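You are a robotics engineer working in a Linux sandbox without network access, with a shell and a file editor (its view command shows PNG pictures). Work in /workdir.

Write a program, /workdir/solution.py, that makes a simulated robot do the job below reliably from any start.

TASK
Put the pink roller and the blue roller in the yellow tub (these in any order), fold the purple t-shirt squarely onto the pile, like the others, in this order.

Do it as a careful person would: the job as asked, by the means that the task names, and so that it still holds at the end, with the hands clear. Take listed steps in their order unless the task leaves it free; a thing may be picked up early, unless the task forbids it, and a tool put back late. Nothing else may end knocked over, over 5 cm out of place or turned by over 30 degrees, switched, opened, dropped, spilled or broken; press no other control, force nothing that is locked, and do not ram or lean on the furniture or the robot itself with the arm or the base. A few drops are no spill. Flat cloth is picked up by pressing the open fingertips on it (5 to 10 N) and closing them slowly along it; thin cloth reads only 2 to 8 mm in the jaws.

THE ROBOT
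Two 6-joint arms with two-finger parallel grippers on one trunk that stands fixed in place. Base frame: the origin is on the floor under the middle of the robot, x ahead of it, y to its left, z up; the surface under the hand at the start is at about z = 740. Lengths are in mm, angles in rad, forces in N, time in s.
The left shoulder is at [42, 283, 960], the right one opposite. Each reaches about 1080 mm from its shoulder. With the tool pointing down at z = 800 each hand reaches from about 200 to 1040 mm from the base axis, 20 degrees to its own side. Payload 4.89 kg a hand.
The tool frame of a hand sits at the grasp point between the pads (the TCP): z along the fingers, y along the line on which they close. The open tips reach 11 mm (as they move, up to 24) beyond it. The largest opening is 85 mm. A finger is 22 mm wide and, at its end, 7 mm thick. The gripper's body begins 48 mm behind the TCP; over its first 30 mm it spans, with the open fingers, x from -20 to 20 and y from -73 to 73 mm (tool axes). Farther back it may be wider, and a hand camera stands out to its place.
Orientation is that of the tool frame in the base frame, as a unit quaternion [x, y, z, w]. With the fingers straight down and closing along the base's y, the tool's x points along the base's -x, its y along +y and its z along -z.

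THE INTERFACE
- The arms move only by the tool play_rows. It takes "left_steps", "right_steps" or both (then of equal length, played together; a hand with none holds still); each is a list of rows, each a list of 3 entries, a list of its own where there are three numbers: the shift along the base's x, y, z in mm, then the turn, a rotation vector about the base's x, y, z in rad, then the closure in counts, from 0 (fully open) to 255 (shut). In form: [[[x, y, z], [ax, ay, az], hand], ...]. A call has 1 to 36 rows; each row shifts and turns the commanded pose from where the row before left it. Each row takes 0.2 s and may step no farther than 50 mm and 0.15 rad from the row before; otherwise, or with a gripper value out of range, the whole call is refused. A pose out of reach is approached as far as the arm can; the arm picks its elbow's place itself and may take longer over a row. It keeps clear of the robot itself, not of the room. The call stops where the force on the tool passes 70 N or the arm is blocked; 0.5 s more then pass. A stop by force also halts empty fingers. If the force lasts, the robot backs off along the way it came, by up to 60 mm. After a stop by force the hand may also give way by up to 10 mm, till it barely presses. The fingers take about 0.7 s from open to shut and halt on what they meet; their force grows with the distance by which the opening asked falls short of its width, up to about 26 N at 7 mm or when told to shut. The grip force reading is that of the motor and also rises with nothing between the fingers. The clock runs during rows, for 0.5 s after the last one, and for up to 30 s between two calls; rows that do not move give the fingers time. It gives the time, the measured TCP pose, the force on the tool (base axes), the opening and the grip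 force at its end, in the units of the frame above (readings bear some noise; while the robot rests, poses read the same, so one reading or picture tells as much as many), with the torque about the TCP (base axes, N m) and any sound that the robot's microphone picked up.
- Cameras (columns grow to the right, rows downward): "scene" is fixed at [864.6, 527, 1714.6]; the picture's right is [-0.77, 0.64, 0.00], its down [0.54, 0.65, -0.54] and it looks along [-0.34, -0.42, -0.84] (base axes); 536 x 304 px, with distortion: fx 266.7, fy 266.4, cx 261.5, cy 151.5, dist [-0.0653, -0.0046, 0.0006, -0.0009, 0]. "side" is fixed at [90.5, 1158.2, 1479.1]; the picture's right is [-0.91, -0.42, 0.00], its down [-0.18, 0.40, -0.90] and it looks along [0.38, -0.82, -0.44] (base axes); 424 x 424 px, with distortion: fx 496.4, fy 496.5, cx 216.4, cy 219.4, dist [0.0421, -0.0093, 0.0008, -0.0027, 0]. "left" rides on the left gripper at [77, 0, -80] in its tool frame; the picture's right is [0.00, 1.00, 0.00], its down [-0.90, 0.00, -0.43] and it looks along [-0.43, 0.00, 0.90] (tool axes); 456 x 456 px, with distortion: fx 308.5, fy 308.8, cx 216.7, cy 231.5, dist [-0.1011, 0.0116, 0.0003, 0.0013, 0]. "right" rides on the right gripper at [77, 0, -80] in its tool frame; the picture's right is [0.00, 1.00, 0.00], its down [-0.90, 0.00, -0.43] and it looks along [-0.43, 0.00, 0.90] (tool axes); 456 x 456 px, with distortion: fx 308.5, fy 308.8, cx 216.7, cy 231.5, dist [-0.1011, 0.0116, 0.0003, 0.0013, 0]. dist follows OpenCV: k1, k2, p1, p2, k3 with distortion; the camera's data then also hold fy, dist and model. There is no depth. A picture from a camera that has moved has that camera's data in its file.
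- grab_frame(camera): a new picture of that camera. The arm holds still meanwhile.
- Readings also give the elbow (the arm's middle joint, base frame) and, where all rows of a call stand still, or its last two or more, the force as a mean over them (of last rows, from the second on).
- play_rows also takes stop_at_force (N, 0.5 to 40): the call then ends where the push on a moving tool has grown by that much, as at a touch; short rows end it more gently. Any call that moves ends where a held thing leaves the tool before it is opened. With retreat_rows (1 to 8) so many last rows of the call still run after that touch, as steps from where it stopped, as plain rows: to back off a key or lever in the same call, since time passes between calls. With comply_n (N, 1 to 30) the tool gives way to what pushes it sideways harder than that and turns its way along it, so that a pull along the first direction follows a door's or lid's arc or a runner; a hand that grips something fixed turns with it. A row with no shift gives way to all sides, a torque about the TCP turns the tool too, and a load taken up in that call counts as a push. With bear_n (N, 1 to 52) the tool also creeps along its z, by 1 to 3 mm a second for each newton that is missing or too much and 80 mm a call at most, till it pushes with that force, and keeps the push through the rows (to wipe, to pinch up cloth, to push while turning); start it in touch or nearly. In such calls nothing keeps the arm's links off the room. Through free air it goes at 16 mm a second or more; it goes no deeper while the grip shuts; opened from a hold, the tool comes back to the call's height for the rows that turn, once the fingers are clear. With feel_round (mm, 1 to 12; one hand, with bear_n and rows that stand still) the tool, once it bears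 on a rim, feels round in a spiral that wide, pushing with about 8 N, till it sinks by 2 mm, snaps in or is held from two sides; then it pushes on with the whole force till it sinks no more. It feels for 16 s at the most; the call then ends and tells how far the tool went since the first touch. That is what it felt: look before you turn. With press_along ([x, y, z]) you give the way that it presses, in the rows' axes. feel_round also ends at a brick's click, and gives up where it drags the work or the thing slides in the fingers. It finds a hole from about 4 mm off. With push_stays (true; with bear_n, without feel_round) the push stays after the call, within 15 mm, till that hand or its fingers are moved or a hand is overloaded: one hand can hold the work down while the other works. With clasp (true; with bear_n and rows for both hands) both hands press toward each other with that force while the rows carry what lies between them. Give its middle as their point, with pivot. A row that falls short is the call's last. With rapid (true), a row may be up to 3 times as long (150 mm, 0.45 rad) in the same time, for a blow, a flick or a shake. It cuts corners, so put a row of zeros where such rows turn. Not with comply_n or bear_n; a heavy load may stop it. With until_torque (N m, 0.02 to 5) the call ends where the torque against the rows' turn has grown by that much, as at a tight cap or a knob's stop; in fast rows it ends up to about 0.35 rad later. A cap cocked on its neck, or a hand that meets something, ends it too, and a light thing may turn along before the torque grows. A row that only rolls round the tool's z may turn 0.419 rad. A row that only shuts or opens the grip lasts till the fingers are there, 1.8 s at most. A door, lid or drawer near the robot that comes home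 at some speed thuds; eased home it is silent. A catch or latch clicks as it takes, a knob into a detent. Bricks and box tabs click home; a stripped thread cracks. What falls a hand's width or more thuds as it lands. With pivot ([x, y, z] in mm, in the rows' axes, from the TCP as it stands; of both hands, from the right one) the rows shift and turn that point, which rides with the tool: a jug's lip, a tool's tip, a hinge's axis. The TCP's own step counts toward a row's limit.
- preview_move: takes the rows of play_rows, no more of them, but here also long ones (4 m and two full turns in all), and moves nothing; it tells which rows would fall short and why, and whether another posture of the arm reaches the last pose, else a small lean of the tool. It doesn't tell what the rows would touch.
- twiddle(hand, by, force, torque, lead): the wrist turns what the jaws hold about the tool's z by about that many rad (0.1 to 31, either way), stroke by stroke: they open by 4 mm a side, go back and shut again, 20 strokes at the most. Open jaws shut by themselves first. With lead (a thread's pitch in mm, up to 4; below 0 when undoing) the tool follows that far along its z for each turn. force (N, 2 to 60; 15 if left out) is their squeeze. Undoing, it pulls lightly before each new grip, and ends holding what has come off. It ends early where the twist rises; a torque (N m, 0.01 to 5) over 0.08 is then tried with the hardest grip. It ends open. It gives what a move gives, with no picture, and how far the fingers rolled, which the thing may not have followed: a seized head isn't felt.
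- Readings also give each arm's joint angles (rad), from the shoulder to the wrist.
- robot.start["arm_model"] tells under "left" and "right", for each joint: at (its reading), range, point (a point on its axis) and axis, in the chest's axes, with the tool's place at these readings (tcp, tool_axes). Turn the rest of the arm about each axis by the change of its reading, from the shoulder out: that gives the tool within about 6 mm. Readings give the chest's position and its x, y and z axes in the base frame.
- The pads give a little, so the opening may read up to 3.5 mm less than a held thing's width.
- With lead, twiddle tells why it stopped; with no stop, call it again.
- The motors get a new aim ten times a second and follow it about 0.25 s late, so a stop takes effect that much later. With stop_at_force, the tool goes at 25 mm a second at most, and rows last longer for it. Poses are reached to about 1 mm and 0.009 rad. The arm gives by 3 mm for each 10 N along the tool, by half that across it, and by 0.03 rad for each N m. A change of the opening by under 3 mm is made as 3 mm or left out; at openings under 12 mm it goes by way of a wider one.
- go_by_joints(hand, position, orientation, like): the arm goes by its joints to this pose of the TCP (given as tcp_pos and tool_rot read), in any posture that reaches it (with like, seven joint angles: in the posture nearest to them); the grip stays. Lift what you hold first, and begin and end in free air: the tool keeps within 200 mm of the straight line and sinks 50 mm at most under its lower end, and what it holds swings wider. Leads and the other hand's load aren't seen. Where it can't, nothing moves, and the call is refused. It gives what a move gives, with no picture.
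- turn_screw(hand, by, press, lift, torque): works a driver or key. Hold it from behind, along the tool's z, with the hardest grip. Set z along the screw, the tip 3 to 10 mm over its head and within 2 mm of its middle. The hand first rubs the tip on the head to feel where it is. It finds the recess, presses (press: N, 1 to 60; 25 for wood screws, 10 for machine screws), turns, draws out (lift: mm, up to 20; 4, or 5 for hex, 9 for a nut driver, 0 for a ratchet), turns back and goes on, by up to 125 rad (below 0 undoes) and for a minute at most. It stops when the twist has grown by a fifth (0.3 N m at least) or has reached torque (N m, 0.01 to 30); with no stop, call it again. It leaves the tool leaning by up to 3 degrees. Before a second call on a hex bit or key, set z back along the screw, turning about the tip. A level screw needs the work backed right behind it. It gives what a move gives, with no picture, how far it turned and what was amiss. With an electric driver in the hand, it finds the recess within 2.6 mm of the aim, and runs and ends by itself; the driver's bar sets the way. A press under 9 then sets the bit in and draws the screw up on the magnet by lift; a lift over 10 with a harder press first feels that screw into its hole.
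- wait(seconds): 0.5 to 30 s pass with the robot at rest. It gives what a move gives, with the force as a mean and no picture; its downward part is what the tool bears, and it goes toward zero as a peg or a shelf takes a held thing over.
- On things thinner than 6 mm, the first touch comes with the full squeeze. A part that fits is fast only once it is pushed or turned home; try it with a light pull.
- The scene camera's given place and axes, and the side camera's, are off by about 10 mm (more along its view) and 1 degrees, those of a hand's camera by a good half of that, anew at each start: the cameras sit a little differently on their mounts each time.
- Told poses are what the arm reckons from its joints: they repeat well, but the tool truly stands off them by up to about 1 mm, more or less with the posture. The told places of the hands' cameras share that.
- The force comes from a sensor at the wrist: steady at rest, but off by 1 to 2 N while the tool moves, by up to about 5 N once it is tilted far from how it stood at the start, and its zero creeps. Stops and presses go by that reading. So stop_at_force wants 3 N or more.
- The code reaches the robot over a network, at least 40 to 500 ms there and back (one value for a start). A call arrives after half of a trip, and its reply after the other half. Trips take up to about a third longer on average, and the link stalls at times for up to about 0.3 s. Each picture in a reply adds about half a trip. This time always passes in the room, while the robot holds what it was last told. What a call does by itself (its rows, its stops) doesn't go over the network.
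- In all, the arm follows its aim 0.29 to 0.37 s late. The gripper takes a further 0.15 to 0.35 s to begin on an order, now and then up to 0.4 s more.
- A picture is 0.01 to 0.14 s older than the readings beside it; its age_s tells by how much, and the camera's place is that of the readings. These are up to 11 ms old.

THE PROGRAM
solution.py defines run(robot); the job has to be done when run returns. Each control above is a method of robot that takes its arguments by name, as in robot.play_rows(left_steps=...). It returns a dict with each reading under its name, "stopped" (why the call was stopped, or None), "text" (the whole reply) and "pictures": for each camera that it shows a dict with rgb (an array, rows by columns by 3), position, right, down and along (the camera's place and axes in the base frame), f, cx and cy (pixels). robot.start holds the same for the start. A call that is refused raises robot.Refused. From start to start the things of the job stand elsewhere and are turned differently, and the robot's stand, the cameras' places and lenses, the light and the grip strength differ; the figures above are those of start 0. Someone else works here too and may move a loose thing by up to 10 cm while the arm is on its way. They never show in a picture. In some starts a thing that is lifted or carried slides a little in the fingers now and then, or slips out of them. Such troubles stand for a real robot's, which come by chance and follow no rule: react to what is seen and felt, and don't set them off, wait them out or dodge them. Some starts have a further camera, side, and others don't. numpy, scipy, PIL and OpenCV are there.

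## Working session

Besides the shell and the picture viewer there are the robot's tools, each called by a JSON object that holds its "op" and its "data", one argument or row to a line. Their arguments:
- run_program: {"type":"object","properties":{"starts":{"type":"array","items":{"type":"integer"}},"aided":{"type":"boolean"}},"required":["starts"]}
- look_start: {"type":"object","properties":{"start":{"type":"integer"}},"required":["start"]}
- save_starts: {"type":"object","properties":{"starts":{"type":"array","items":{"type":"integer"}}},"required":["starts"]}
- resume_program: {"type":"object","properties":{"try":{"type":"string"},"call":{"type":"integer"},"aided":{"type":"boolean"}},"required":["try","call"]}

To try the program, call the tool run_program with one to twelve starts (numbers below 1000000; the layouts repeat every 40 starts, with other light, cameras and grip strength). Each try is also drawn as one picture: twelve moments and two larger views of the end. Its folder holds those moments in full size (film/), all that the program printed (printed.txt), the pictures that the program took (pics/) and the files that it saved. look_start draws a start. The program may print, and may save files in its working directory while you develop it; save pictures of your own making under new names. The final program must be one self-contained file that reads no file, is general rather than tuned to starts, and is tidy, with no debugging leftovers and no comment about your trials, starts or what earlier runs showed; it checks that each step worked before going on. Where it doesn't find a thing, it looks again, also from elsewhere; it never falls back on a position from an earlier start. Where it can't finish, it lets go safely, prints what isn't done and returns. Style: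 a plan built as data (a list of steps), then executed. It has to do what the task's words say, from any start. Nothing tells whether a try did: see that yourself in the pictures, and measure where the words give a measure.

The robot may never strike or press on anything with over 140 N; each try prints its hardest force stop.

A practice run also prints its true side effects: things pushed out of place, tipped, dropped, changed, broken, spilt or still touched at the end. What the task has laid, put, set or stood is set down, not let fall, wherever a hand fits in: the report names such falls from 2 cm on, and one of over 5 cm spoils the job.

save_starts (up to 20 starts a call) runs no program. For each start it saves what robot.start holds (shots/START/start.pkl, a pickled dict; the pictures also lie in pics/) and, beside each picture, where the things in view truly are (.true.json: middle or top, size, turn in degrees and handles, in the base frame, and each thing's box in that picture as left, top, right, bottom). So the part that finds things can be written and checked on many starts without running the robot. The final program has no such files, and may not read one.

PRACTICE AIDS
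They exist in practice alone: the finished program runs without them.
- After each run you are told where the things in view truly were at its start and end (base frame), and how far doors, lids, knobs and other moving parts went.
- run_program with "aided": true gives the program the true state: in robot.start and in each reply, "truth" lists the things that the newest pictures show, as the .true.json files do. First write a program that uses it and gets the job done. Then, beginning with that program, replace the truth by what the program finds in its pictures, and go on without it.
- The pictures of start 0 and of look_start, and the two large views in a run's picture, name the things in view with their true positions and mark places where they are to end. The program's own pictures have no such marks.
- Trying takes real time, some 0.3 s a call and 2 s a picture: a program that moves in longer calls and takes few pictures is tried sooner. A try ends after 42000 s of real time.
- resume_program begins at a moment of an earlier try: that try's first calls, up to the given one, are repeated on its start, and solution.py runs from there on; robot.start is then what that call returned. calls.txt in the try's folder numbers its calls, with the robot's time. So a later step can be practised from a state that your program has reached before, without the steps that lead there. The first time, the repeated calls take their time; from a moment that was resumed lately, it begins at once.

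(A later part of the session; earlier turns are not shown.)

View /workdir/v/a.png

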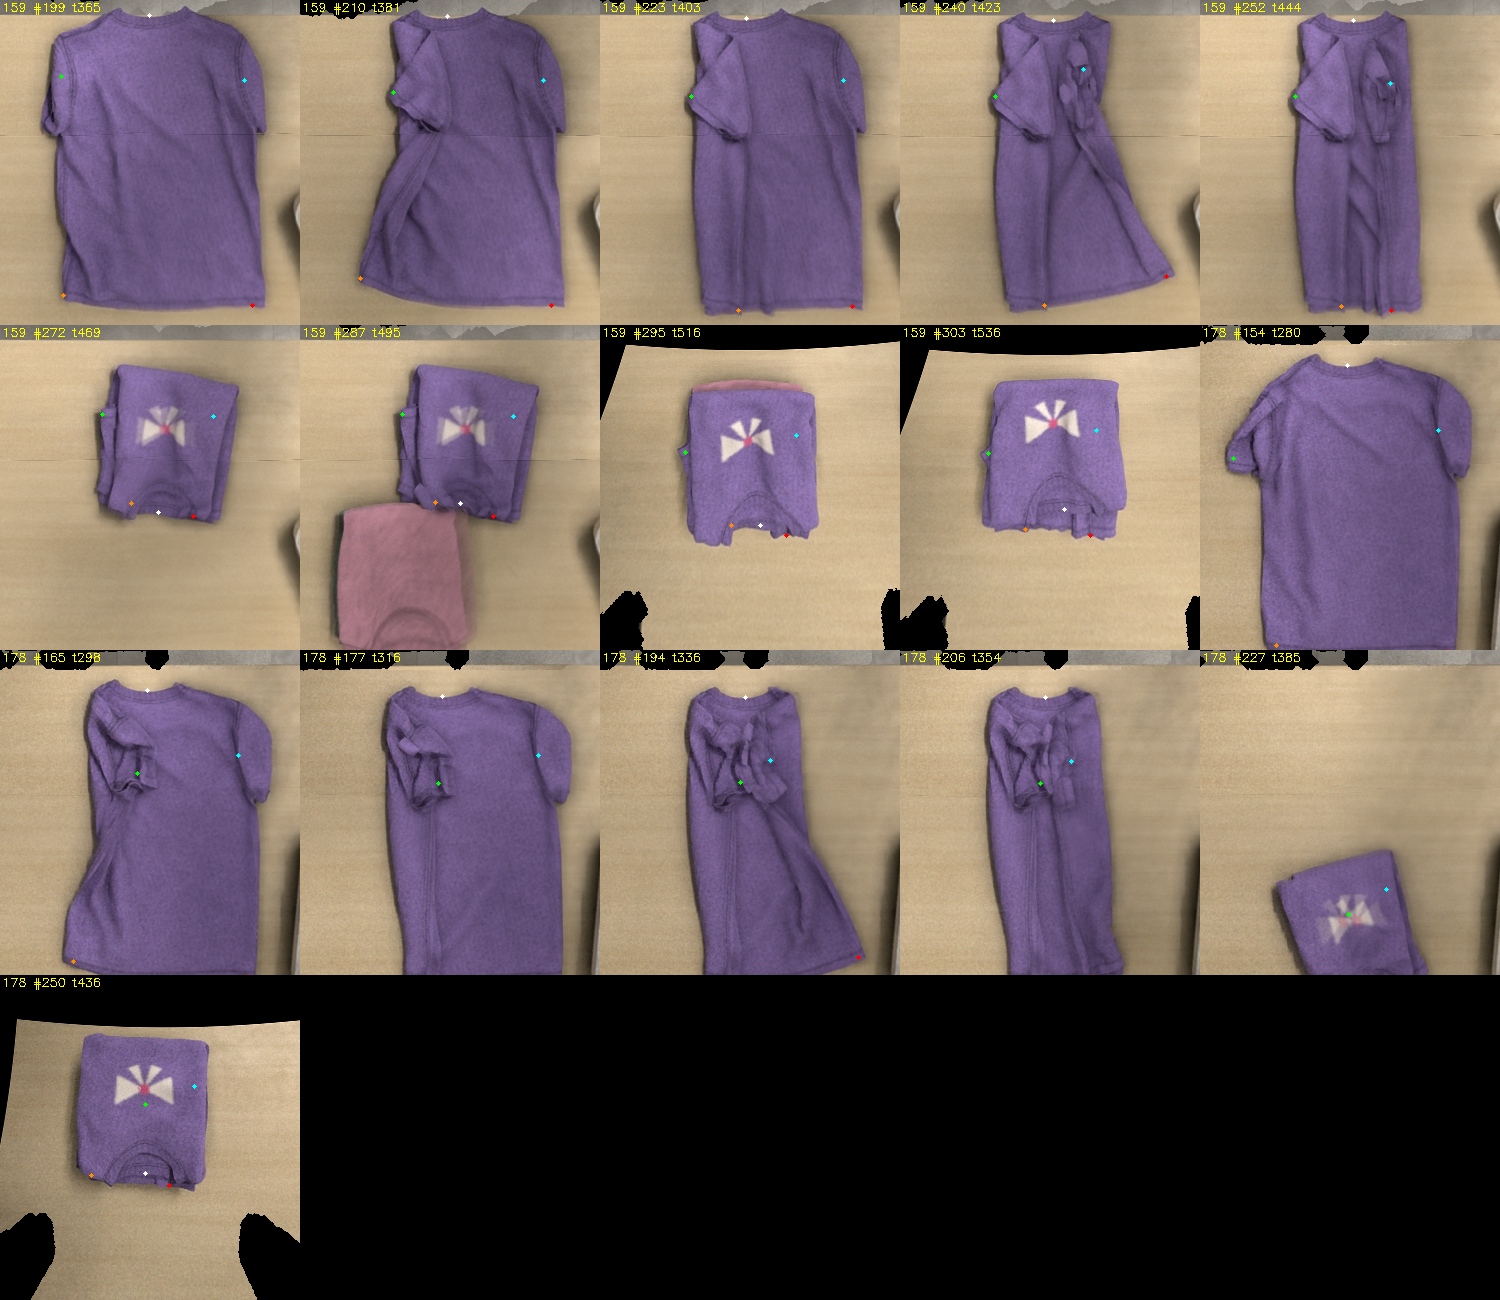

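```bash
cd /workdir && wc -l src/*.py && cat src/p3.py
```

```text
   31 src/dev_head.py
  375 src/p1.py
  279 src/p2.py
  464 src/p3.py
  335 src/p4.py
 1484 total
# ---------------------------------------------------------------- handling cloth

PINCH_FORCE = 6.5
CELL = 2.0


class Cloth:
    """A map of the table from above that tells where the shirt lies and where it does not."""

    def __init__(self, pictures, low, high, height=4):
        self.low = np.asarray(low, float)
        grid = np.stack(np.meshgrid(*[np.arange(a, b, CELL) for a, b in zip(low, high)], indexing="ij"), -1)
        self.grid = grid
        votes = np.zeros(grid.shape[:2] + (3,), np.float32)
        for picture in pictures:
            purple = picture.mask(PURPLE)
            cloth = ndimage.binary_fill_holes(purple)
            motif = cloth & picture.mask(PALE, PINK, WOOD)
            bare = ndimage.binary_dilation(picture.mask(WOOD, YELLOW, PINK, GREEN), iterations=2) & ~cloth
            bare |= ndimage.binary_opening(picture.mask(PALE), iterations=5) & ~cloth
            at = picture.pixels(grid, height).astype(np.float32)
            seen = cv2.remap(np.dstack([cloth, bare, motif]).astype(np.float32), at[..., 0], at[..., 1], cv2.INTER_LINEAR)
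            away = ((grid - picture.mounted()[0][:2]) ** 2).sum(-1, keepdims=True)
            votes += seen / (1 + away / 250 ** 2) ** 2
        total = votes[..., 0] + votes[..., 1]
        self.known = total > 0.02
        labels, count = ndimage.label(ndimage.binary_opening(self.known & (votes[..., 0] > votes[..., 1])))
        self.mask = labels == 1 + np.argmax(np.bincount(labels.ravel(), minlength=2)[1:])
        self.motif = self.mask & (votes[..., 2] > 0.4 * total)
        self.points = grid[self.mask]
        self.area = len(self.points) * CELL ** 2
        self.depth = CELL * (ndimage.distance_transform_edt(self.mask) - ndimage.distance_transform_edt(~self.mask))

    def inside(self, xy):
        """How far points lie inside the shirt's outline."""
        at = (np.asarray(xy, float).reshape(-1, 2) - self.low) / CELL
        return ndimage.map_coordinates(self.depth, at.T, order=1, mode="nearest").reshape(np.shape(xy)[:-1])

    def rim(self):
        """The points of the outline, in their order."""
        cells = max(cv2.findContours(self.mask.astype(np.uint8), cv2.RETR_EXTERNAL, cv2.CHAIN_APPROX_NONE)[0], key=len)
        return self.grid[cells[:, 0, 1], cells[:, 0, 0]]

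    def bulk(self, points, radius=55):
        """The share of cloth in the disc round each point; it is small at a pointed corner."""
        counts = spatial.cKDTree(self.points).query_ball_point(points, radius, return_length=True)
        return counts * CELL ** 2 / (np.pi * radius ** 2)

    def inward(self, xy, radius=55):
        """The way from a point on the outline into the cloth."""
        return unit(self.points[np.linalg.norm(self.points - xy, axis=1) < radius].mean(0) - xy)


def cloth_in(job, pictures, height=4):
    cloth = Cloth(pictures, (job.edge - 60, job.middle - 640), (job.edge + 700, job.middle + 560), height)
    if cloth.area < 4000:
        raise Spoilt("the shirt is not to be seen on the table")
    return cloth


def look_at_shirt(job, distances=(130, 390), height=4):
    """Map the shirt with both cameras."""
    rig, pictures = job.rig, []
    legs = [each(lambda hand: raised(hand, rig.aim[hand], 110))]
    for ahead in distances:
        views = each(lambda hand: view_of(hand, (job.edge + ahead, job.middle + 140 * SIDE[hand]), 460))
        rig.go(*legs, {**views, "jaws": each(lambda hand: 85)})
        pictures += [rig.look(hand) for hand in HANDS]
        legs = []
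    note("LOOKED", len(pictures), job.edge, job.middle)
    return cloth_in(job, pictures, height)


def pinch_pose(hand, xy, closing, near=None):
    """A pose on the table that closes along this direction, or as nearly as reach allows.

    It leans only across the line of closing, so that both fingertips touch.
    """
    near = -0.5 * SIDE[hand] if near is None else near
    for centre in (near, -2.4 * SIDE[hand]):
        for turn in sorted(np.arange(-1.5, 1.6, 0.15), key=abs):
            yaw = nearest_turn(angle_of(closing) - QUARTER + turn, centre)
            camera_under = heading(yaw) @ (xy - shoulder(hand)) > 0
            p = leaned(hand, pose(xy, 0, yaw), heading(yaw) * (1 if camera_under else -1), 0.5 if camera_under else 0.85)
            if in_reach(hand, p) and roll_of(hand, p) < 2.85:
                return p
    return None


def pinch(job, spots, opening=40, other_rests=True):
    """Press the open fingertips on the cloth and close them along it."""
    rig = job.rig
    if any(spot is None for spot in spots.values()):
        raise Spoilt("the cloth is out of reach")
    floor = max(PILE_HEIGHT if outside(job.pile, spot[:2]) < 5 else 0 for spot in spots.values())

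    def tips_at(height):
        return each(lambda h: with_tips(shifted(spots[h], dz=floor + height), opening), spots)

    aside = each(job.rest, [h for h in HANDS if h not in spots and other_rests])
    rig.go({**aside, **each(lambda h: raised(h, spots[h], floor + 110), spots), "jaws": each(lambda h: opening, spots)},
           tips_at(24))
    zero = each(lambda h: rig.force(h)[2], spots)
    rig.attempt(tips_at(3), stop_at_force=12)
    for _ in range(7):
        push = each(lambda h: rig.force(h)[2] - zero[h], spots)
        deeper = each(lambda h: shifted(rig.aim[h], dz=-np.clip(0.3 * (PINCH_FORCE - push[h]), -4, 3)
                                        - (1.0 if push[h] < 1.5 else 0.0)), spots)
        if all(2 < force < 14 for force in push.values()):
            break
        rig.go(deeper)
    else:
        raise Setback("the fingers do not bear on the cloth")
    rise = 0.6 * tip_shortfall(opening)
    rig.go(deeper, {**each(lambda h: shifted(deeper[h], dz=rise), spots), "jaws": each(lambda h: 0, spots)})
    check_hold(rig, spots)


def pinch_pair(job, points, closings, opening=40):
    """Pinch with both hands, their cameras turned away from each other."""
    rig = job.rig
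    between = unit(points["left"] - points["right"])
    turn = angle_of(turned(between, -QUARTER))
    spots = each(lambda h: pinch_pose(h, points[h], closings[h], turn - QUARTER * SIDE[h]))
    if between[1] < 0.7 and all(spot is not None for spot in spots.values()):
        # One hand is to stand behind the other, so each comes in from its own side.
        sides = each(lambda h: spots[h][1] + 150 * SIDE[h])
        rig.go(*[each(lambda h: raised(h, shifted(at[h], dy=sides[h] - at[h][1]), 130)) for at in (rig.aim, spots)])
    pinch(job, spots, opening)


def check_hold(rig, hands):
    for hand in hands:
        if not rig.holds(hand):
            raise Setback(f"the {hand} hand has no cloth")


def let_go(job):
    """Set down whatever the hands hold, open them and take them up."""
    rig = job.rig
    holders = [hand for hand in HANDS if rig.holds(hand)]
    for hand in holders:
        now = rig.aim[hand]
        if now[2] > TABLE_Z + 130 and rig.opening(hand) < 25:
            over = np.array([job.edge + 200, job.middle + 110 * SIDE[hand] * (len(holders) - 1)])
            rig.attempt({hand: leaned(hand, pose(over + [60, 0], now[2] - TABLE_Z, now[3])),
                         **each(job.rest, [h for h in HANDS if h not in holders])})
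            rig.attempt({hand: leaned(hand, pose(over, 110, now[3]))})
        if rig.aim[hand][2] > TABLE_Z + 25:
            low = 4 if rig.opening(hand) > 25 else 25
            rig.attempt({hand: np.r_[rig.aim[hand][:2], TABLE_Z + low, rig.aim[hand][3:]]}, stop_at_force=5)
    rig.attempt({"jaws": each(lambda hand: max(rig.jaws[hand], 45))})
    rig.attempt(each(lambda hand: raised(hand, rig.aim[hand], 130)))


# ---------------------------------------------------------------- spreading the shirt out

Frame = namedtuple("Frame", "origin down")      # the collar's middle and the way to the hem
# Half of the shirt's top edge as (across, down) from the collar's middle, and its play.
NECK = np.array([(0, 15), (20, 13), (38, 8), (50, 3), (57, 1), (63, 7), (70, 14), (85, 19), (105, 26), (125, 32),
                 (170, 46)], float)
NECK_PLAY = np.array([6, 6, 5, 4, 3, 3, 3, 5, 8, 12], float)
CHEST = np.array([(0, 50), (60, 55), (100, 70), (0, 95), (60, 105)], float)
SHIRT_LENGTH, SHIRT_WIDTH, SHIRT_DIAGONAL = 475, 340, 570


def mirrored(points):
    return np.vstack([points, points * [-1, 1]])


def place(frame, uv):
    """The place on the table of a point given across and down the shirt."""
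    uv = np.asarray(uv, float)
    return frame.origin + uv[..., :1] * turned(frame.down, QUARTER) + uv[..., 1:] * frame.down


def on_shirt(frame, points):
    return turned(points - frame.origin, -angle_of(frame.down))[..., ::-1]


def patch(half, top, bottom, step):
    """The middles of the squares that tile this part of a frame."""
    return np.stack(np.meshgrid(np.arange(step / 2 - half, half, step), np.arange(top + step / 2, bottom, step)), -1).reshape(-1, 2)


def fit_shirt(cloth):
    """The frame in which the cloth looks most like the open shirt, and the share of its body that is amiss."""
    step = 10
    uv = patch(300, -55, SHIRT_LENGTH, step)
    body = (abs(uv[:, 0]) < SHIRT_WIDTH / 2) & (uv[:, 1] > np.interp(abs(uv[:, 0]), *NECK.T))
    sleeves = (abs(uv[:, 0]) > 120) & (uv[:, 1] < 240)

    def frame_of(x):
        return Frame(x[:2] - SHIRT_LENGTH / 2 * heading(x[2] / 200), heading(x[2] / 200))

    def flaw(x):
        cover = np.clip(0.5 + cloth.inside(place(frame_of(x), uv)) / step, 0, 1)
        return ((1 - cover[body]).sum() + cloth.area / step ** 2 - cover[body | sleeves].sum()) / body.sum()

    guesses = sorted((np.r_[cloth.points.mean(0), 200 * a] for a in np.arange(-np.pi, np.pi, 0.26)), key=flaw)
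    fits = [optimize.minimize(flaw, x, method="Nelder-Mead", options={"initial_simplex": x + 25 * np.eye(4, 3), "xatol": 0.5})
            for x in guesses[:4]]
    best = min(fits, key=lambda fit: fit.fun)
    note("fit", frame_of(best.x), best.fun, "area", cloth.area, "motif", cloth.motif.sum() * CELL ** 2)
    return frame_of(best.x), best.fun


def find_collar(cloth):
    """The frame of the stretch of outline that looks most like the collar, or None."""
    rim = cloth.rim()
    first = np.repeat(rim, 40, axis=0)
    second = rim[(np.arange(len(rim))[:, None] + np.arange(36, 76)).ravel() % len(rim)]
    chord = np.linalg.norm(second - first, axis=1)
    fits = (chord > 98) & (chord < 130)
    if cloth.area < 75000 or not fits.any():
        return None
    origin, chord = (first + second)[fits] / 2, chord[fits]
    down = turned((second - first)[fits] / chord[:, None], QUARTER)
    frames = Frame(origin[:, None], down[:, None])
    neck = mirrored(NECK[:-1])
    wider = (chord[:, None, None] / 2 - 57) * np.clip(neck[:, :1] / 57, -1, 1) * [1, 0]
    miss = cloth.inside(place(frames, neck + wider)) / np.tile(NECK_PLAY, 2)
    bare = np.maximum(0, 10 - cloth.inside(place(frames, mirrored(CHEST)))) / 10
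    cost = np.minimum(miss ** 2, 9).mean(1) + np.minimum(bare, 2).mean(1)
    best = np.argmin(cost)
    note("collar", origin[best], down[best], cost[best], "area", cloth.area)
    return Frame(origin[best], down[best]) if cost[best] < 1.9 else None


def shoulder_points(cloth, collar, widest):
    """Points just inside both shoulders, as far apart as they lie in the open, or None.

    They are given for the hands that would lay the shirt on its front if it lay so now.
    """
    uv = on_shirt(collar, cloth.points)
    for across in range(widest, 80, -15):
        tops = each(lambda h: uv[(abs(uv[:, 0] - SIDE[h] * across) < 3) & (uv[:, 1] < 120), 1])
        if all(len(top) and abs(top.min() - across / 3.8) < 20 for top in tops.values()):
            points = each(lambda h: place(collar, (SIDE[h] * across, tops[h].min() + 10)))
            if all(cloth.inside(point + 20 * collar.down) > 12 for point in points.values()):
                return points
    return None


def lies_free(job, points):
    return (outside(job.tub, points) > 25) & (outside(job.basket, points) > 20) & (points[:, 0] > job.edge - 10)


def free_edge(job, cloth):
    """The two corners between which the outline looks most like the hem, or None."""
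    rim = cloth.rim()[::2]
    bulk = cloth.bulk(rim)
    tips = np.flatnonzero((bulk == ndimage.minimum_filter1d(bulk, 15, mode="wrap")) & (bulk < 0.4) & lies_free(job, rim))
    edges = []
    for ends in map(list, itertools.combinations(tips, 2)):
        length = np.linalg.norm(np.subtract(*rim[ends]))
        if 220 < length < 410 and rim[ends, 0].max() > job.edge + 150:
            bent = abs(cloth.inside(np.linspace(*rim[ends], 20))).mean()
            edges.append((bent / 5 + 12 * bulk[ends].sum() + abs(length - SHIRT_WIDTH) / 80, ends))
    note("edge ends", min(edges)[0] if edges else None, rim[min(edges)[1]] if edges else None)
    return rim[min(edges)[1]] if edges and min(edges)[0] < 11 else None


def free_corner(job, cloth, farthest):
    """A point to take the shirt by: its most pointed corner, or the one farthest from the robot."""
    hull = cv2.convexHull(cloth.points.astype(np.float32))[:, 0].astype(float)
    hull = hull[lies_free(job, hull)]
    if not len(hull):
        raise Spoilt("no corner of the shirt lies free")
    return hull[np.argmin(cloth.bulk(hull) - (hull[:, 0] / 450 if farthest else 0))]


def within(job, cloth, corner, inset=20):
    """The point at which to pinch a corner."""
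    point = corner + inset * cloth.inward(corner)
    return np.array([max(point[0], job.edge + 24), point[1]])


def pinch_corner(job, hand, cloth, corner, other_rests=True):
    note("corner", hand, corner)
    spot = pinch_pose(hand, within(job, cloth, corner), cloth.inward(corner), -0.2 * SIDE[hand])
    pinch(job, {hand: spot}, other_rests=other_rests)


def trail(job, hand, length, height):
    """Let the shirt hang from one hand and draw it out, so that its lowest corner lies alone."""
    rig = job.rig
    tail = np.array([job.edge + 220 + 60 * SIDE[hand], job.middle - 180 * SIDE[hand]])
    end = tail + unit([-0.3 * SIDE[hand], SIDE[hand]]) * (length + 40 - height)
    now, yaw = rig.aim[hand], -0.3 * SIDE[hand]
    rig.go({hand: leaned(hand, shifted(now, dz=0.45 * length)), OTHER[hand]: job.rest(OTHER[hand])},
           {hand: leaned(hand, pose((now[:2] + tail) / 2, length + 30, yaw))},
           {hand: leaned(hand, pose(tail, length + 15, yaw)), "step": 36},
           {hand: leaned(hand, pose(end, height, yaw)), "step": 40})
    check_hold(rig, [hand])
    return tail, end


def catch_tail(job, hand, tail, head, other_rests):
    """Pinch the corner of the drawn-out shirt that lies farthest from its head."""
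    cloth = cloth_in(job, [job.look_down(hand, tail + 20 * unit(tail - head))])
    points = cloth.points[(cloth.points - head) @ unit(tail - head) > (0 if other_rests else 190)]
    if not len(points):
        raise Setback("the shirt has no tail")
    pinch_corner(job, hand, cloth, points[np.argmax(np.linalg.norm(points - head, axis=1))], other_rests)


def near_end(job, span, ahead):
    """Where, this far from the table's edge, hands that hold the shirt taut come down clear of the tub."""
    return np.array([job.edge + ahead, max(job.middle, corners(job.tub)[:, 1].max() + 50 + span / 2)])


def lay(job, span, end, drop=440, turn=0.0, room=500):
    """Hang the shirt taut between both hands and lay it out, ending with the hands' middle at end.

    Its hem then points away from the robot, turned by turn. Gives the points at which the hands let go.
    """
    rig = job.rig
    between = rig.aim["left"][:3] - rig.aim["right"][:3]
    twist = turn - angle_of(turned(between[:2], -QUARTER))
    yaw = each(lambda h: rig.aim[h][3] + (0.6 * twist if turn else twist))
    back, across = heading(turn), heading(turn + QUARTER)

    def both(distance, width, height, lean=0.0):
        for short in range(0, 300, 10):
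            middle = end + (min(distance, room) - short) * back
            poses = each(lambda h: leaned(h, pose(middle + SIDE[h] * across * width / 2, height, yaw[h], (lean * back[0], 0))))
            if all(in_reach(h, poses[h]) for h in HANDS):
                break
        return poses

    width = min(np.linalg.norm(between), span) - 15
    rig.go(each(lambda h: leaned(h, shifted(rig.aim[h], dz=60))), both(200 if turn else 280, width, drop + 40, 0.2))
    check_hold(rig, HANDS)
    taut = rig.attempt(each(lambda h: shifted(rig.aim[h], *(SIDE[h] * across * (span + 15 - width) / 2))), stop_at_force=3)
    check_hold(rig, HANDS)
    width = (rig.aim["left"] - rig.aim["right"])[:2] @ across - (5 if taut else 0)
    note("width", width, bool(taut))
    rig.go(*[{**both((drop + 10) * f, width, 11 + (drop - 3) * f, 0.3 * f), "step": 40} for f in (1, 0.66, 0.33, 0)])
    check_hold(rig, HANDS)
    points = each(lambda h: rig.aim[h][:2])
    rig.go({"jaws": each(lambda h: 40)}, each(lambda h: leaned(h, shifted(rig.aim[h], *(-20 * back), 60))))
    return points


def swapped(points):
    return each(lambda h: points[OTHER[h]])


def change_hands(job, span):
    """Lay the two held points down one behind the other, and take each with the other hand."""
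    end = np.array([max(job.edge + 35 + span / 2, 500), min(job.middle + 90, 80)])
    points = swapped(lay(job, span, end, turn=-QUARTER, room=290))
    pinch_pair(job, each(lambda h: points[h] - [0, 4]), each(lambda h: heading(-QUARTER)))


def lay_by_shoulders(job, points, down, known):
    """Lay the shirt out by these points. If the arms would have to cross, they take them the other way
    round and then change over, provided it is known which side is up. Tells whether they changed over."""
    between = points["left"] - points["right"]
    span = np.linalg.norm(between) + 25
    crossed = between[1] < 0
    note("by shoulders", points, crossed, known)
    pinch_pair(job, swapped(points) if crossed else points, each(lambda h: down))
    if crossed and known:
        change_hands(job, span)
    lay(job, span, near_end(job, span, np.interp(job.edge, [400, 550], [75, 40])))
    return crossed and known


def lay_by_edge(job, cloth, ends):
    ends = dict(zip(HANDS, sorted(ends, key=lambda end: -end[1])))
    pinch_pair(job, each(lambda h: within(job, cloth, ends[h], 16)), each(lambda h: cloth.inward(ends[h])))
    lay(job, 410, near_end(job, 410, min(45, 490 - job.edge)), 470)


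def open_from_corner(job, hand):
    """With one corner in this hand, take the opposite one too and lay the shirt out between them."""
    catch_tail(job, OTHER[hand], *trail(job, hand, SHIRT_DIAGONAL, 160), other_rests=False)
    lay(job, SHIRT_DIAGONAL + 10, near_end(job, SHIRT_DIAGONAL + 10, 50))


def choose_middle(job):
    """The shirt is worked on between the tub and the basket, as near the robot's middle as may be."""
    low = corners(job.tub)[:, 1].max() + 300
    high = corners(job.basket)[:, 1].min() - 215
    job.middle = float(np.clip(0, low, high)) if low < high else (low + high) / 2
    note("middle", job.middle, low, high)


def grab_heap(job, hand, near):
    """Take a handful of the crumpled shirt."""
    rig = job.rig
    heap = job.find_heap(near, hand)
    spot = pinch_pose(hand, heap, np.array([0, 1.0]))
    if spot is not None and outside(job.basket, heap) < -60:
        rig.go({hand: raised(hand, spot, 130), OTHER[hand]: job.rest(OTHER[hand])}, {hand: shifted(spot, dz=22), "step": 30})
        rig.go({"jaws": {hand: 0}})
        if rig.holds(hand):
            return
    pinch(job, {hand: spot}, 60)


def clear_pile(job):
    """Drop the shirt aside and slide the pile home, to make room for folding anew."""
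    rig = job.rig
    grab_heap(job, "right", job.pile.centre + [-60, 60])
    aside = np.array([max(job.edge + 120, 420), job.middle + 130])
    rig.go({"right": leaned("right", shifted(rig.aim["right"], dz=330))}, {"right": leaned("right", pose(aside, 330))},
           {"right": leaned("right", pose(aside, 70))})
    let_go(job)
    return_pile(job, loaded=False)


def take_out(job):
    """Bring the crumpled shirt to the free part of the table and open it out a first time."""
    if job.pile_home and np.linalg.norm(job.pile.centre - job.pile_home.centre) > 45:
        clear_pile(job)
    grab_heap(job, "left", job.basket.centre if job.frame is None else (job.edge + 220, job.middle + 60))
    choose_middle(job)
    tail, head = trail(job, "left", 370, 70)
    job.rig.go({"jaws": {"left": 60}})
    catch_tail(job, "left", tail, head, other_rests=True)
    open_from_corner(job, "left")


def in_place(job, frame):
    """Whether the shirt lies where both arms can fold it."""
    return (frame.down[0] > 0.985 and abs(place(frame, (0, SHIRT_LENGTH / 2))[1] - job.middle) < 35
            and job.edge - 28 < frame.origin[0] < min(job.edge + 60, 560))


def spread_out(job):
    """Go on until the shirt lies flat on its front, with its collar toward the robot."""
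    shoulder_lays = edge_lays = fresh_starts = 0
    for _ in range(18):
        cloth = look_at_shirt(job)
        if outside(job.basket, cloth.points.mean(0)) < 0:
            raise Spoilt("the shirt lies in the basket")
        frame, flaw = fit_shirt(cloth)
        face_up = cloth.motif.sum() * CELL ** 2 > 500
        if flaw < 0.045 + 0.004 * shoulder_lays and not face_up and in_place(job, frame):
            job.frame = frame
            job.length = float(np.percentile(on_shirt(frame, cloth.points)[:, 1], 99.3)) + 3
            return
        lies_open = flaw < 0.125
        collar = frame if flaw < 0.06 else find_collar(cloth) or (frame if lies_open else None)
        points = collar and shoulder_points(cloth, collar, 110 if shoulder_lays % 2 and flaw > 0.06 else 140)
        ends = free_edge(job, cloth) if edge_lays < 2 else None
        if points and shoulder_lays < 5:
            changed = lay_by_shoulders(job, swapped(points) if face_up else points, collar.down, lies_open or face_up)
            shoulder_lays = 1 if changed else shoulder_lays + 1
        elif ends is not None:
            lay_by_edge(job, cloth, ends)
            shoulder_lays, edge_lays = 0, edge_lays + 1
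        else:
            corner = free_corner(job, cloth, (cloth.area > 78000) != (fresh_starts % 3 == 2))
            hand = "left" if corner[1] > (cloth.points[:, 1].min() + cloth.points[:, 1].max()) / 2 else "right"
            pinch_corner(job, hand, cloth, corner)
            open_from_corner(job, hand)
            shoulder_lays, edge_lays, fresh_starts = 0, 0, fresh_starts + 1
    raise Setback("the shirt does not come to lie flat")
```

```bash
cd /workdir && cat src/p4.py
```

```text
# ---------------------------------------------------------------- folding

HALF_WIDTH = 95         # of a folded shirt
FOLDED_LENGTH, FOLDED_WIDTH = 232, 213


def release_pose(hand, xy, height, yaw, way, tilt):
    """The pose at the end of a fold: the fingers point back along it, as far as reach allows."""
    for share in (1, 0.5, 0):
        p = leaned(hand, pose(xy, height, yaw, -share * tilt * way), most=0.9)
        if in_reach(hand, p):
            break
    return p


def arc(starts, ends, rise, rows):
    """Legs that carry the hands over in half an ellipse."""
    legs = []
    for done in np.arange(1, rows + 1) / rows:
        along = np.repeat([(1 - np.cos(np.pi * done)) / 2, done], 3)
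        legs.append(each(lambda h: leaned(h, shifted(starts[h] + (ends[h] - starts[h]) * along,
                                                     dz=rise * np.sin(np.pi * done))), ends))
    return legs


def stroke_off(rig, hands, way, tilt, sweep):
    """Let go at the end of a fold and stroke the pinched end flat."""
    def on(distance, height):
        return each(lambda h: leaned(h, shifted(rig.aim[h], *(distance * way), height)), hands)

    lift = 12.5 * np.sin(tilt)
    check_hold(rig, hands)
    rig.go({**on(0, lift), "jaws": each(lambda h: 25, hands)}, on(sweep, lift + 5), on(sweep + 10, 70))


def fold_in(job, side, source, target, height, rise, tilt):
    """Pinch the shirt at a point of its side and carry that over the fold line; both are given outward and down."""
    rig = job.rig
    start, end = place(job.frame, np.array([source, target]) * [side, 1])
    way = unit(end - start)
    hand = "left" if side > 0 else "right"
    far = np.linalg.norm(end - shoulder(hand)) > 985
    camera_over = -2.4 * SIDE[hand] if far else None
    pinch(job, {hand: pinch_pose(hand, start, way, camera_over)})
    ends = {hand: release_pose(hand, end, height, rig.aim[hand][3], way, tilt)}
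    note("fold", hand, source, target, ends[hand])
    rig.go(*arc(rig.aim, ends, rise, 8 if rise > 50 else 6))
    stroke_off(rig, [hand], way, tilt, 30)


def check_lie(job, cloth):
    """The middle of the shirt has to lie as it did when it was spread out."""
    down = on_shirt(job.frame, cloth.points)[:, 1]
    share = (cloth.inside(place(job.frame, patch(HALF_WIDTH - 25, 45, job.length - 25, 5))) > 0).mean()
    note("check", share, down.min(), down.max() - job.length)
    if share < 0.96 or down.min() < -30 or down.max() > job.length + 35:
        raise Spoilt("the shirt has been pulled askew")


def side_line(frame, cloth, side):
    """The slope and offset of the straight line along one side of the shirt."""
    uv = on_shirt(frame, cloth.points) * [side, 1]
    levels = np.arange(60, SHIRT_LENGTH - 30, 20)
    return side * np.polyfit(levels, [uv[abs(uv[:, 1] - v) < 10, 0].max(initial=0) for v in levels], 1)


def frame_along(frame, slope, offset):
    return Frame(place(frame, (offset, 0)), turned(frame.down, np.arctan(slope)))


def fold_side(job, side):
    """Fold one side over the back, by the sleeve and then by the hem's corner.

    The second side is folded parallel to the first, at the width of a folded shirt from it.
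    """
    for _ in range(5):
        cloth = look_at_shirt(job)
        check_lie(job, cloth)
        slope, offset = side_line(job.frame, cloth, -side)
        if abs(offset + slope * SHIRT_LENGTH / 2) < HALF_WIDTH + 30:
            job.frame = frame_along(job.frame, slope, offset + side * HALF_WIDTH)
        uv = on_shirt(job.frame, cloth.points[cloth.depth[cloth.mask] > CELL]) * [side, 1] + [CELL, 0]
        upper = uv[uv[:, 1] < 215]
        sleeve, corner = upper[:, 0].max(), uv[np.argmax(uv.sum(1))]
        note("side", side, sleeve, corner, (slope, offset), [round(uv[abs(uv[:, 1] - v) < 15, 0].max()) for v in range(50, 451, 50) if (abs(uv[:, 1] - v) < 15).any()])
        if sleeve > HALF_WIDTH + 50:
            level = min(upper[upper[:, 0] > sleeve - 24, 1].mean(), 150)
            target = (max(2 * HALF_WIDTH - sleeve + 36, -45), min(level, 132))
            fold_in(job, side, (sleeve - 24, level), target, 18, 75, 0.6)
        elif corner[0] > HALF_WIDTH + 17:
            # The corner goes back down to the hem, so that the side's edge is drawn taut and follows.
            fold_in(job, side, corner - [11, 20], (2 * HALF_WIDTH - SHIRT_WIDTH / 2 + 26, job.length - 14), 11, 32, 0.45)
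        else:
            return
    raise Spoilt("the side does not stay folded")


def hem_ahead(job, frame, expected):
    """How far down the frame the hem lies, as the hands see it while they hold the collar end."""
    seen = []
    for hand in HANDS:
        picture = job.rig.look(hand)
        for blob in picture.blobs(PURPLE, least=3000)[:1]:
            uv = on_shirt(frame, picture.places(picture.outline(blob), 6))
            seen += [v for u, v in uv if abs(u) < HALF_WIDTH - 20 and abs(v - expected) < 45]
    note("hem", expected, len(seen), np.median(seen) if seen else None)
    return float(np.median(seen)) if len(seen) > 40 else expected


def fold_in_half(job):
    """Turn the collar end over onto the hem, having drawn the shirt nearer if it lies far off."""
    rig = job.rig
    cloth = look_at_shirt(job)
    check_lie(job, cloth)
    strip = bounding_box(cloth.points)
    note("strip", strip)
    if strip.half[1] > HALF_WIDTH + 18 or strip.half[0] < SHIRT_LENGTH / 2 - 20:
        raise Spoilt("the shirt is not folded to a strip")
    frame = frame_along(job.frame, *(side_line(job.frame, cloth, 1) + side_line(job.frame, cloth, -1)) / 2)
    down = frame.down
    uv = on_shirt(frame, cloth.points)
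    hem = float(np.percentile(uv[abs(uv[:, 0]) < HALF_WIDTH - 20, 1], 99.5))

    def both(v, height, lean=0.0):
        return each(lambda h: release_pose(h, place(frame, (80 * SIDE[h], v)), height, rig.aim[h][3], down, lean))

    pinch_pair(job, each(lambda h: place(frame, (80 * SIDE[h], 40))), each(lambda h: down), 50)
    draw = place(frame, (0, hem))[0] - max(job.edge + 238, 740)
    if draw > 60:
        hem -= draw
        rig.go({**both(20, 45), "step": 30}, {**both(hem - 383, 130), "step": 30},
               {**both(hem - 270, 135), "step": 35}, both(hem - 150, 112, 0.1))
    else:
        rig.go(*arc(rig.aim, both(hem - 34, 20, 0.2), 110, 12)[:7], both(hem - 150, 112, 0.1))
    check_hold(rig, HANDS)
    hem = hem_ahead(job, frame, hem)
    rig.go(*[both(hem - back, height, 0.2) for back, height in ((105, 92), (72, 68), (47, 44), (34, 20))])
    stroke_off(rig, HANDS, down, 0.2, 45)
    folded_box(look_at_shirt(job, height=12))


def folded_box(cloth):
    """The box of the folded shirt, if it is square and of the right size."""
    box = squared(bounding_box(cloth.points))
    fill = cloth.area / (4 * box.half.prod())
    note("package", box, fill)
    if abs(2 * box.half[0] - FOLDED_LENGTH - 6) > 24 or abs(2 * box.half[1] - FOLDED_WIDTH) > 30 or fill < 0.85:
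        raise Spoilt("the shirt is not folded squarely")
    return box


# ---------------------------------------------------------------- the pile

SIDE_SLANT = 0.065      # a folded shirt's sides are not quite parallel


def laying_poses(pile, length):
    """The hands' poses above the pile, where the shirt's end touches it, and where it lies."""
    def both(ahead, height):
        return each(lambda h: leaned(h, pose(pile.centre + turned((ahead, 82 * SIDE[h]), pile.yaw), PILE_HEIGHT + height,
                                             pile.yaw - QUARTER * SIDE[h], 0.6 * heading(pile.yaw)), most=0.6))

    far, near = length / 2 - 6, 29 - length / 2
    return both(far, length + 15), both(far, length - 25), both((far + near) / 2, length / 2 - 4), both(near, 16)


def push_pose(hand, xy, height, yaw, lean):
    """A pose for pushing the pile's side at xy with both open fingertips side by side."""
    xy = (np.clip(885, xy[0] - 20, xy[0] + 4), xy[1])
    outward, most = (np.array([1.0, 0]), 0.15) if hand == "right" else (np.array([0, -1.0]), 0.5)
    return with_tips(leaned(hand, pose(xy, height, yaw, (0, lean)), outward, most), 85)


def fetch_pile(job):
    """Slide the pile toward the middle until both hands can lay the shirt on it."""
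    rig = job.rig

    def reached(slide):
        pile = job.pile._replace(centre=job.pile.centre + [0, slide])
        return pile.centre[1] > shoulder("right")[1] + 10 and all(
            in_reach(hand, p[hand], 806) and off_wall(p["right"], job.wall)
            for p in laying_poses(pile, FOLDED_LENGTH + 8) for hand in HANDS)

    def behind(slide, height):
        for tilt in np.arange(0, 0.66, 0.05):
            xy = job.pile.centre + [0, slide - job.pile.half[1] - 15 - 36 * tilt]
            p = push_pose("right", xy, height, QUARTER - SIDE_SLANT, -tilt)
            if off_wall(p, job.wall):
                break
        return {"right": p}

    for _ in range(3):
        job.find_pile()
        job.pile_home = job.pile_home or job.pile
        slide = next((s for s in range(0, 700, 10) if reached(s)), None)
        note("slide", slide)
        if slide == 0:
            return
        if slide is None:
            raise Setback("the pile cannot be reached with both hands")
        slide += 15
        rig.go(behind(70, 160), behind(-10, 50))
        rig.go(behind(-10, 3), stop_at_force=10)
        rig.go(*[{**behind(s, 3), "step": 27} for s in np.linspace(0, slide, 2 + slide // 50)], behind(slide - 15, 60))
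        job.pile = job.pile._replace(centre=job.pile.centre + [0, slide])
    raise Setback("the pile does not come within reach")


def return_pile(job, loaded=True):
    """Slide the pile back to where it stood; the left hand begins if the right cannot get behind it."""
    rig, home = job.rig, job.pile_home

    def behind(hand, centre, height):
        xy = centre + [0, home.half[1] + 12]
        poses = [push_pose(hand, xy, height, QUARTER * SIDE[hand] + SIDE_SLANT, lean) for lean in (-0.2, -0.1)]
        return poses[0] if in_reach(hand, poses[0]) or hand == "left" else poses[1]

    for _ in range(5):
        job.find_pile(loaded)
        centre = job.pile.centre
        if centre[1] - home.centre[1] < 20:
            break
        start = centre + [0, 28]
        hand = "right" if in_reach("right", behind("right", start, 50), 804) else "left"
        goal = home.centre if hand == "right" else centre - [0, 88]
        rig.go({hand: leaned(hand, behind(hand, start, 130)), OTHER[hand]: job.rest(OTHER[hand]), "jaws": {hand: 85}},
               {hand: behind(hand, start, 50)})
        rig.go({hand: behind(hand, start, 3)}, stop_at_force=10)
        rig.attempt(*[{hand: behind(hand, spot, 3), "step": 25} for spot in np.linspace(centre, goal, 5)])
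        rig.go({hand: leaned(hand, shifted(rig.aim[hand], dy=15))}, {hand: leaned(hand, shifted(rig.aim[hand], dy=25, dz=90))})
        job.pile = job.pile._replace(centre=goal)
    if np.linalg.norm(job.pile.centre - home.centre) > 40:
        raise Setback("the pile is not back in its place")


def on_pile(job):
    """The map of the folded shirt if it lies on the pile, else None."""
    picture = job.look_down("right", job.pile.centre + [0, 20])
    points = picture.places(picture.mask(PURPLE), PILE_HEIGHT + 12)
    if (outside(job.pile, points) < 0).sum() < 3000:
        return None
    return cloth_in(job, [picture], PILE_HEIGHT + 12)


def lay_on_pile(job):
    """Lift the folded shirt by its fold and lay it on the pile, again if it is off the pile's edges."""
    rig = job.rig
    pile = job.pile._replace(centre=job.pile.centre + [3, 2])
    correction = np.zeros(2)
    cloth = on_pile(job) or look_at_shirt(job, height=12)
    for _ in range(3):
        box = folded_box(cloth)
        frame = Frame(box.centre, heading(box.yaw))
        uv = on_shirt(frame, cloth.points)
        points = each(lambda h: place(frame, (80 * SIDE[h], uv[abs(uv[:, 0] - 80 * SIDE[h]) < 10, 1].min() + 15)))
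        pinch_pair(job, points, each(lambda h: frame.down), 50)
        length = 2 * box.half[0]
        above, touch, midway, down = laying_poses(pile._replace(centre=pile.centre + correction), length)
        lifts = [each(lambda h: leaned(h, rig.aim[h] + [ahead, 0, up, 0, lean, 0]))
                 for ahead, up, lean in ((20, 55, 0), (80, 170, 0.15), (110, above[HANDS[0]][2] - rig.aim["left"][2], 0.3))]
        rig.go(*lifts, {**above, "step": 30}, {**above, "rows": 2})
        check_hold(rig, HANDS)
        rig.go({**touch, "step": 20}, {**midway, "step": 28}, {**down, "step": 28})
        check_hold(rig, HANDS)
        rig.go({**each(lambda h: shifted(down[h], dz=8)), "jaws": each(lambda h: 30)},
               each(lambda h: shifted(down[h], dx=-40, dz=18)), each(lambda h: leaned(h, shifted(down[h], dx=-50, dz=100))))
        cloth = on_pile(job)
        if cloth is None:
            raise Spoilt("the shirt is not on the pile")
        box = folded_box(cloth)
        off = np.abs(turned(corners(box) - corners(pile._replace(half=box.half)), -pile.yaw)).max()
        note("on pile", box.centre - pile.centre, box.yaw - pile.yaw, off)
        if off < 14:
            return
        correction -= np.clip(0.6 * (box.centre - pile.centre), -12, 12)
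    if off > 22:
        raise Setback("the shirt does not lie squarely on the pile")


def check_all(job):
    """See that the rollers are still in the tub, and take the hands clear."""
    for colour in (PINK, BLUE):
        put_roller(job, colour)
    job.rig.go(each(job.rest))


# ---------------------------------------------------------------- the plan

Step = namedtuple("Step", "name action arguments if_spoilt")
TAKE_OUT, SPREAD_OUT = "take the t-shirt out", "spread the t-shirt out"
PLAN = [
    Step("look the table over", survey, (), None),
    Step("put the pink roller in the tub", put_roller, (PINK,), None),
    Step("put the blue roller in the tub", put_roller, (BLUE,), None),
    Step(TAKE_OUT, take_out, (), TAKE_OUT),
    Step(SPREAD_OUT, spread_out, (), TAKE_OUT),
    Step("fold its right side in", fold_side, (-1,), SPREAD_OUT),
    Step("fold its left side in", fold_side, (1,), SPREAD_OUT),
    Step("fold it in half", fold_in_half, (), SPREAD_OUT),
    Step("slide the pile within reach of both hands", fetch_pile, (), None),
    Step("lay the t-shirt on the pile", lay_on_pile, (), TAKE_OUT),
    Step("slide the pile back", return_pile, (), None),
    Step("check the rollers and take the hands clear", check_all, (), None),
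]
TRIES_A_STEP = 4
TIME_LIMIT = 1800       # s of the robot's time


def execute(job, plan):
    """Work through the plan; gives the steps that are left undone."""
    at = tries = 0
    while at < len(plan) and job.rig.reading["t"] < TIME_LIMIT:
        step = plan[at]
        note("STEP", step.name)
        try:
            step.action(job, *step.arguments)
            at, tries = at + 1, 0
        except (Setback, job.rig.robot.Refused) as trouble:
            print(f"{step.name}: {trouble}")
            note("SETBACK", step.name, trouble)
            let_go(job)
            tries += 1
            if isinstance(trouble, Spoilt) or tries == TRIES_A_STEP:
                if step.if_spoilt is None:
                    break
                at, tries = [s.name for s in plan].index(step.if_spoilt), 0
    return plan[at:]


def run(robot):
    job = Job(robot)
    undone = execute(job, PLAN)
    if undone:
        let_go(job)
        print("Not done: " + "; ".join(step.name for step in undone))
```

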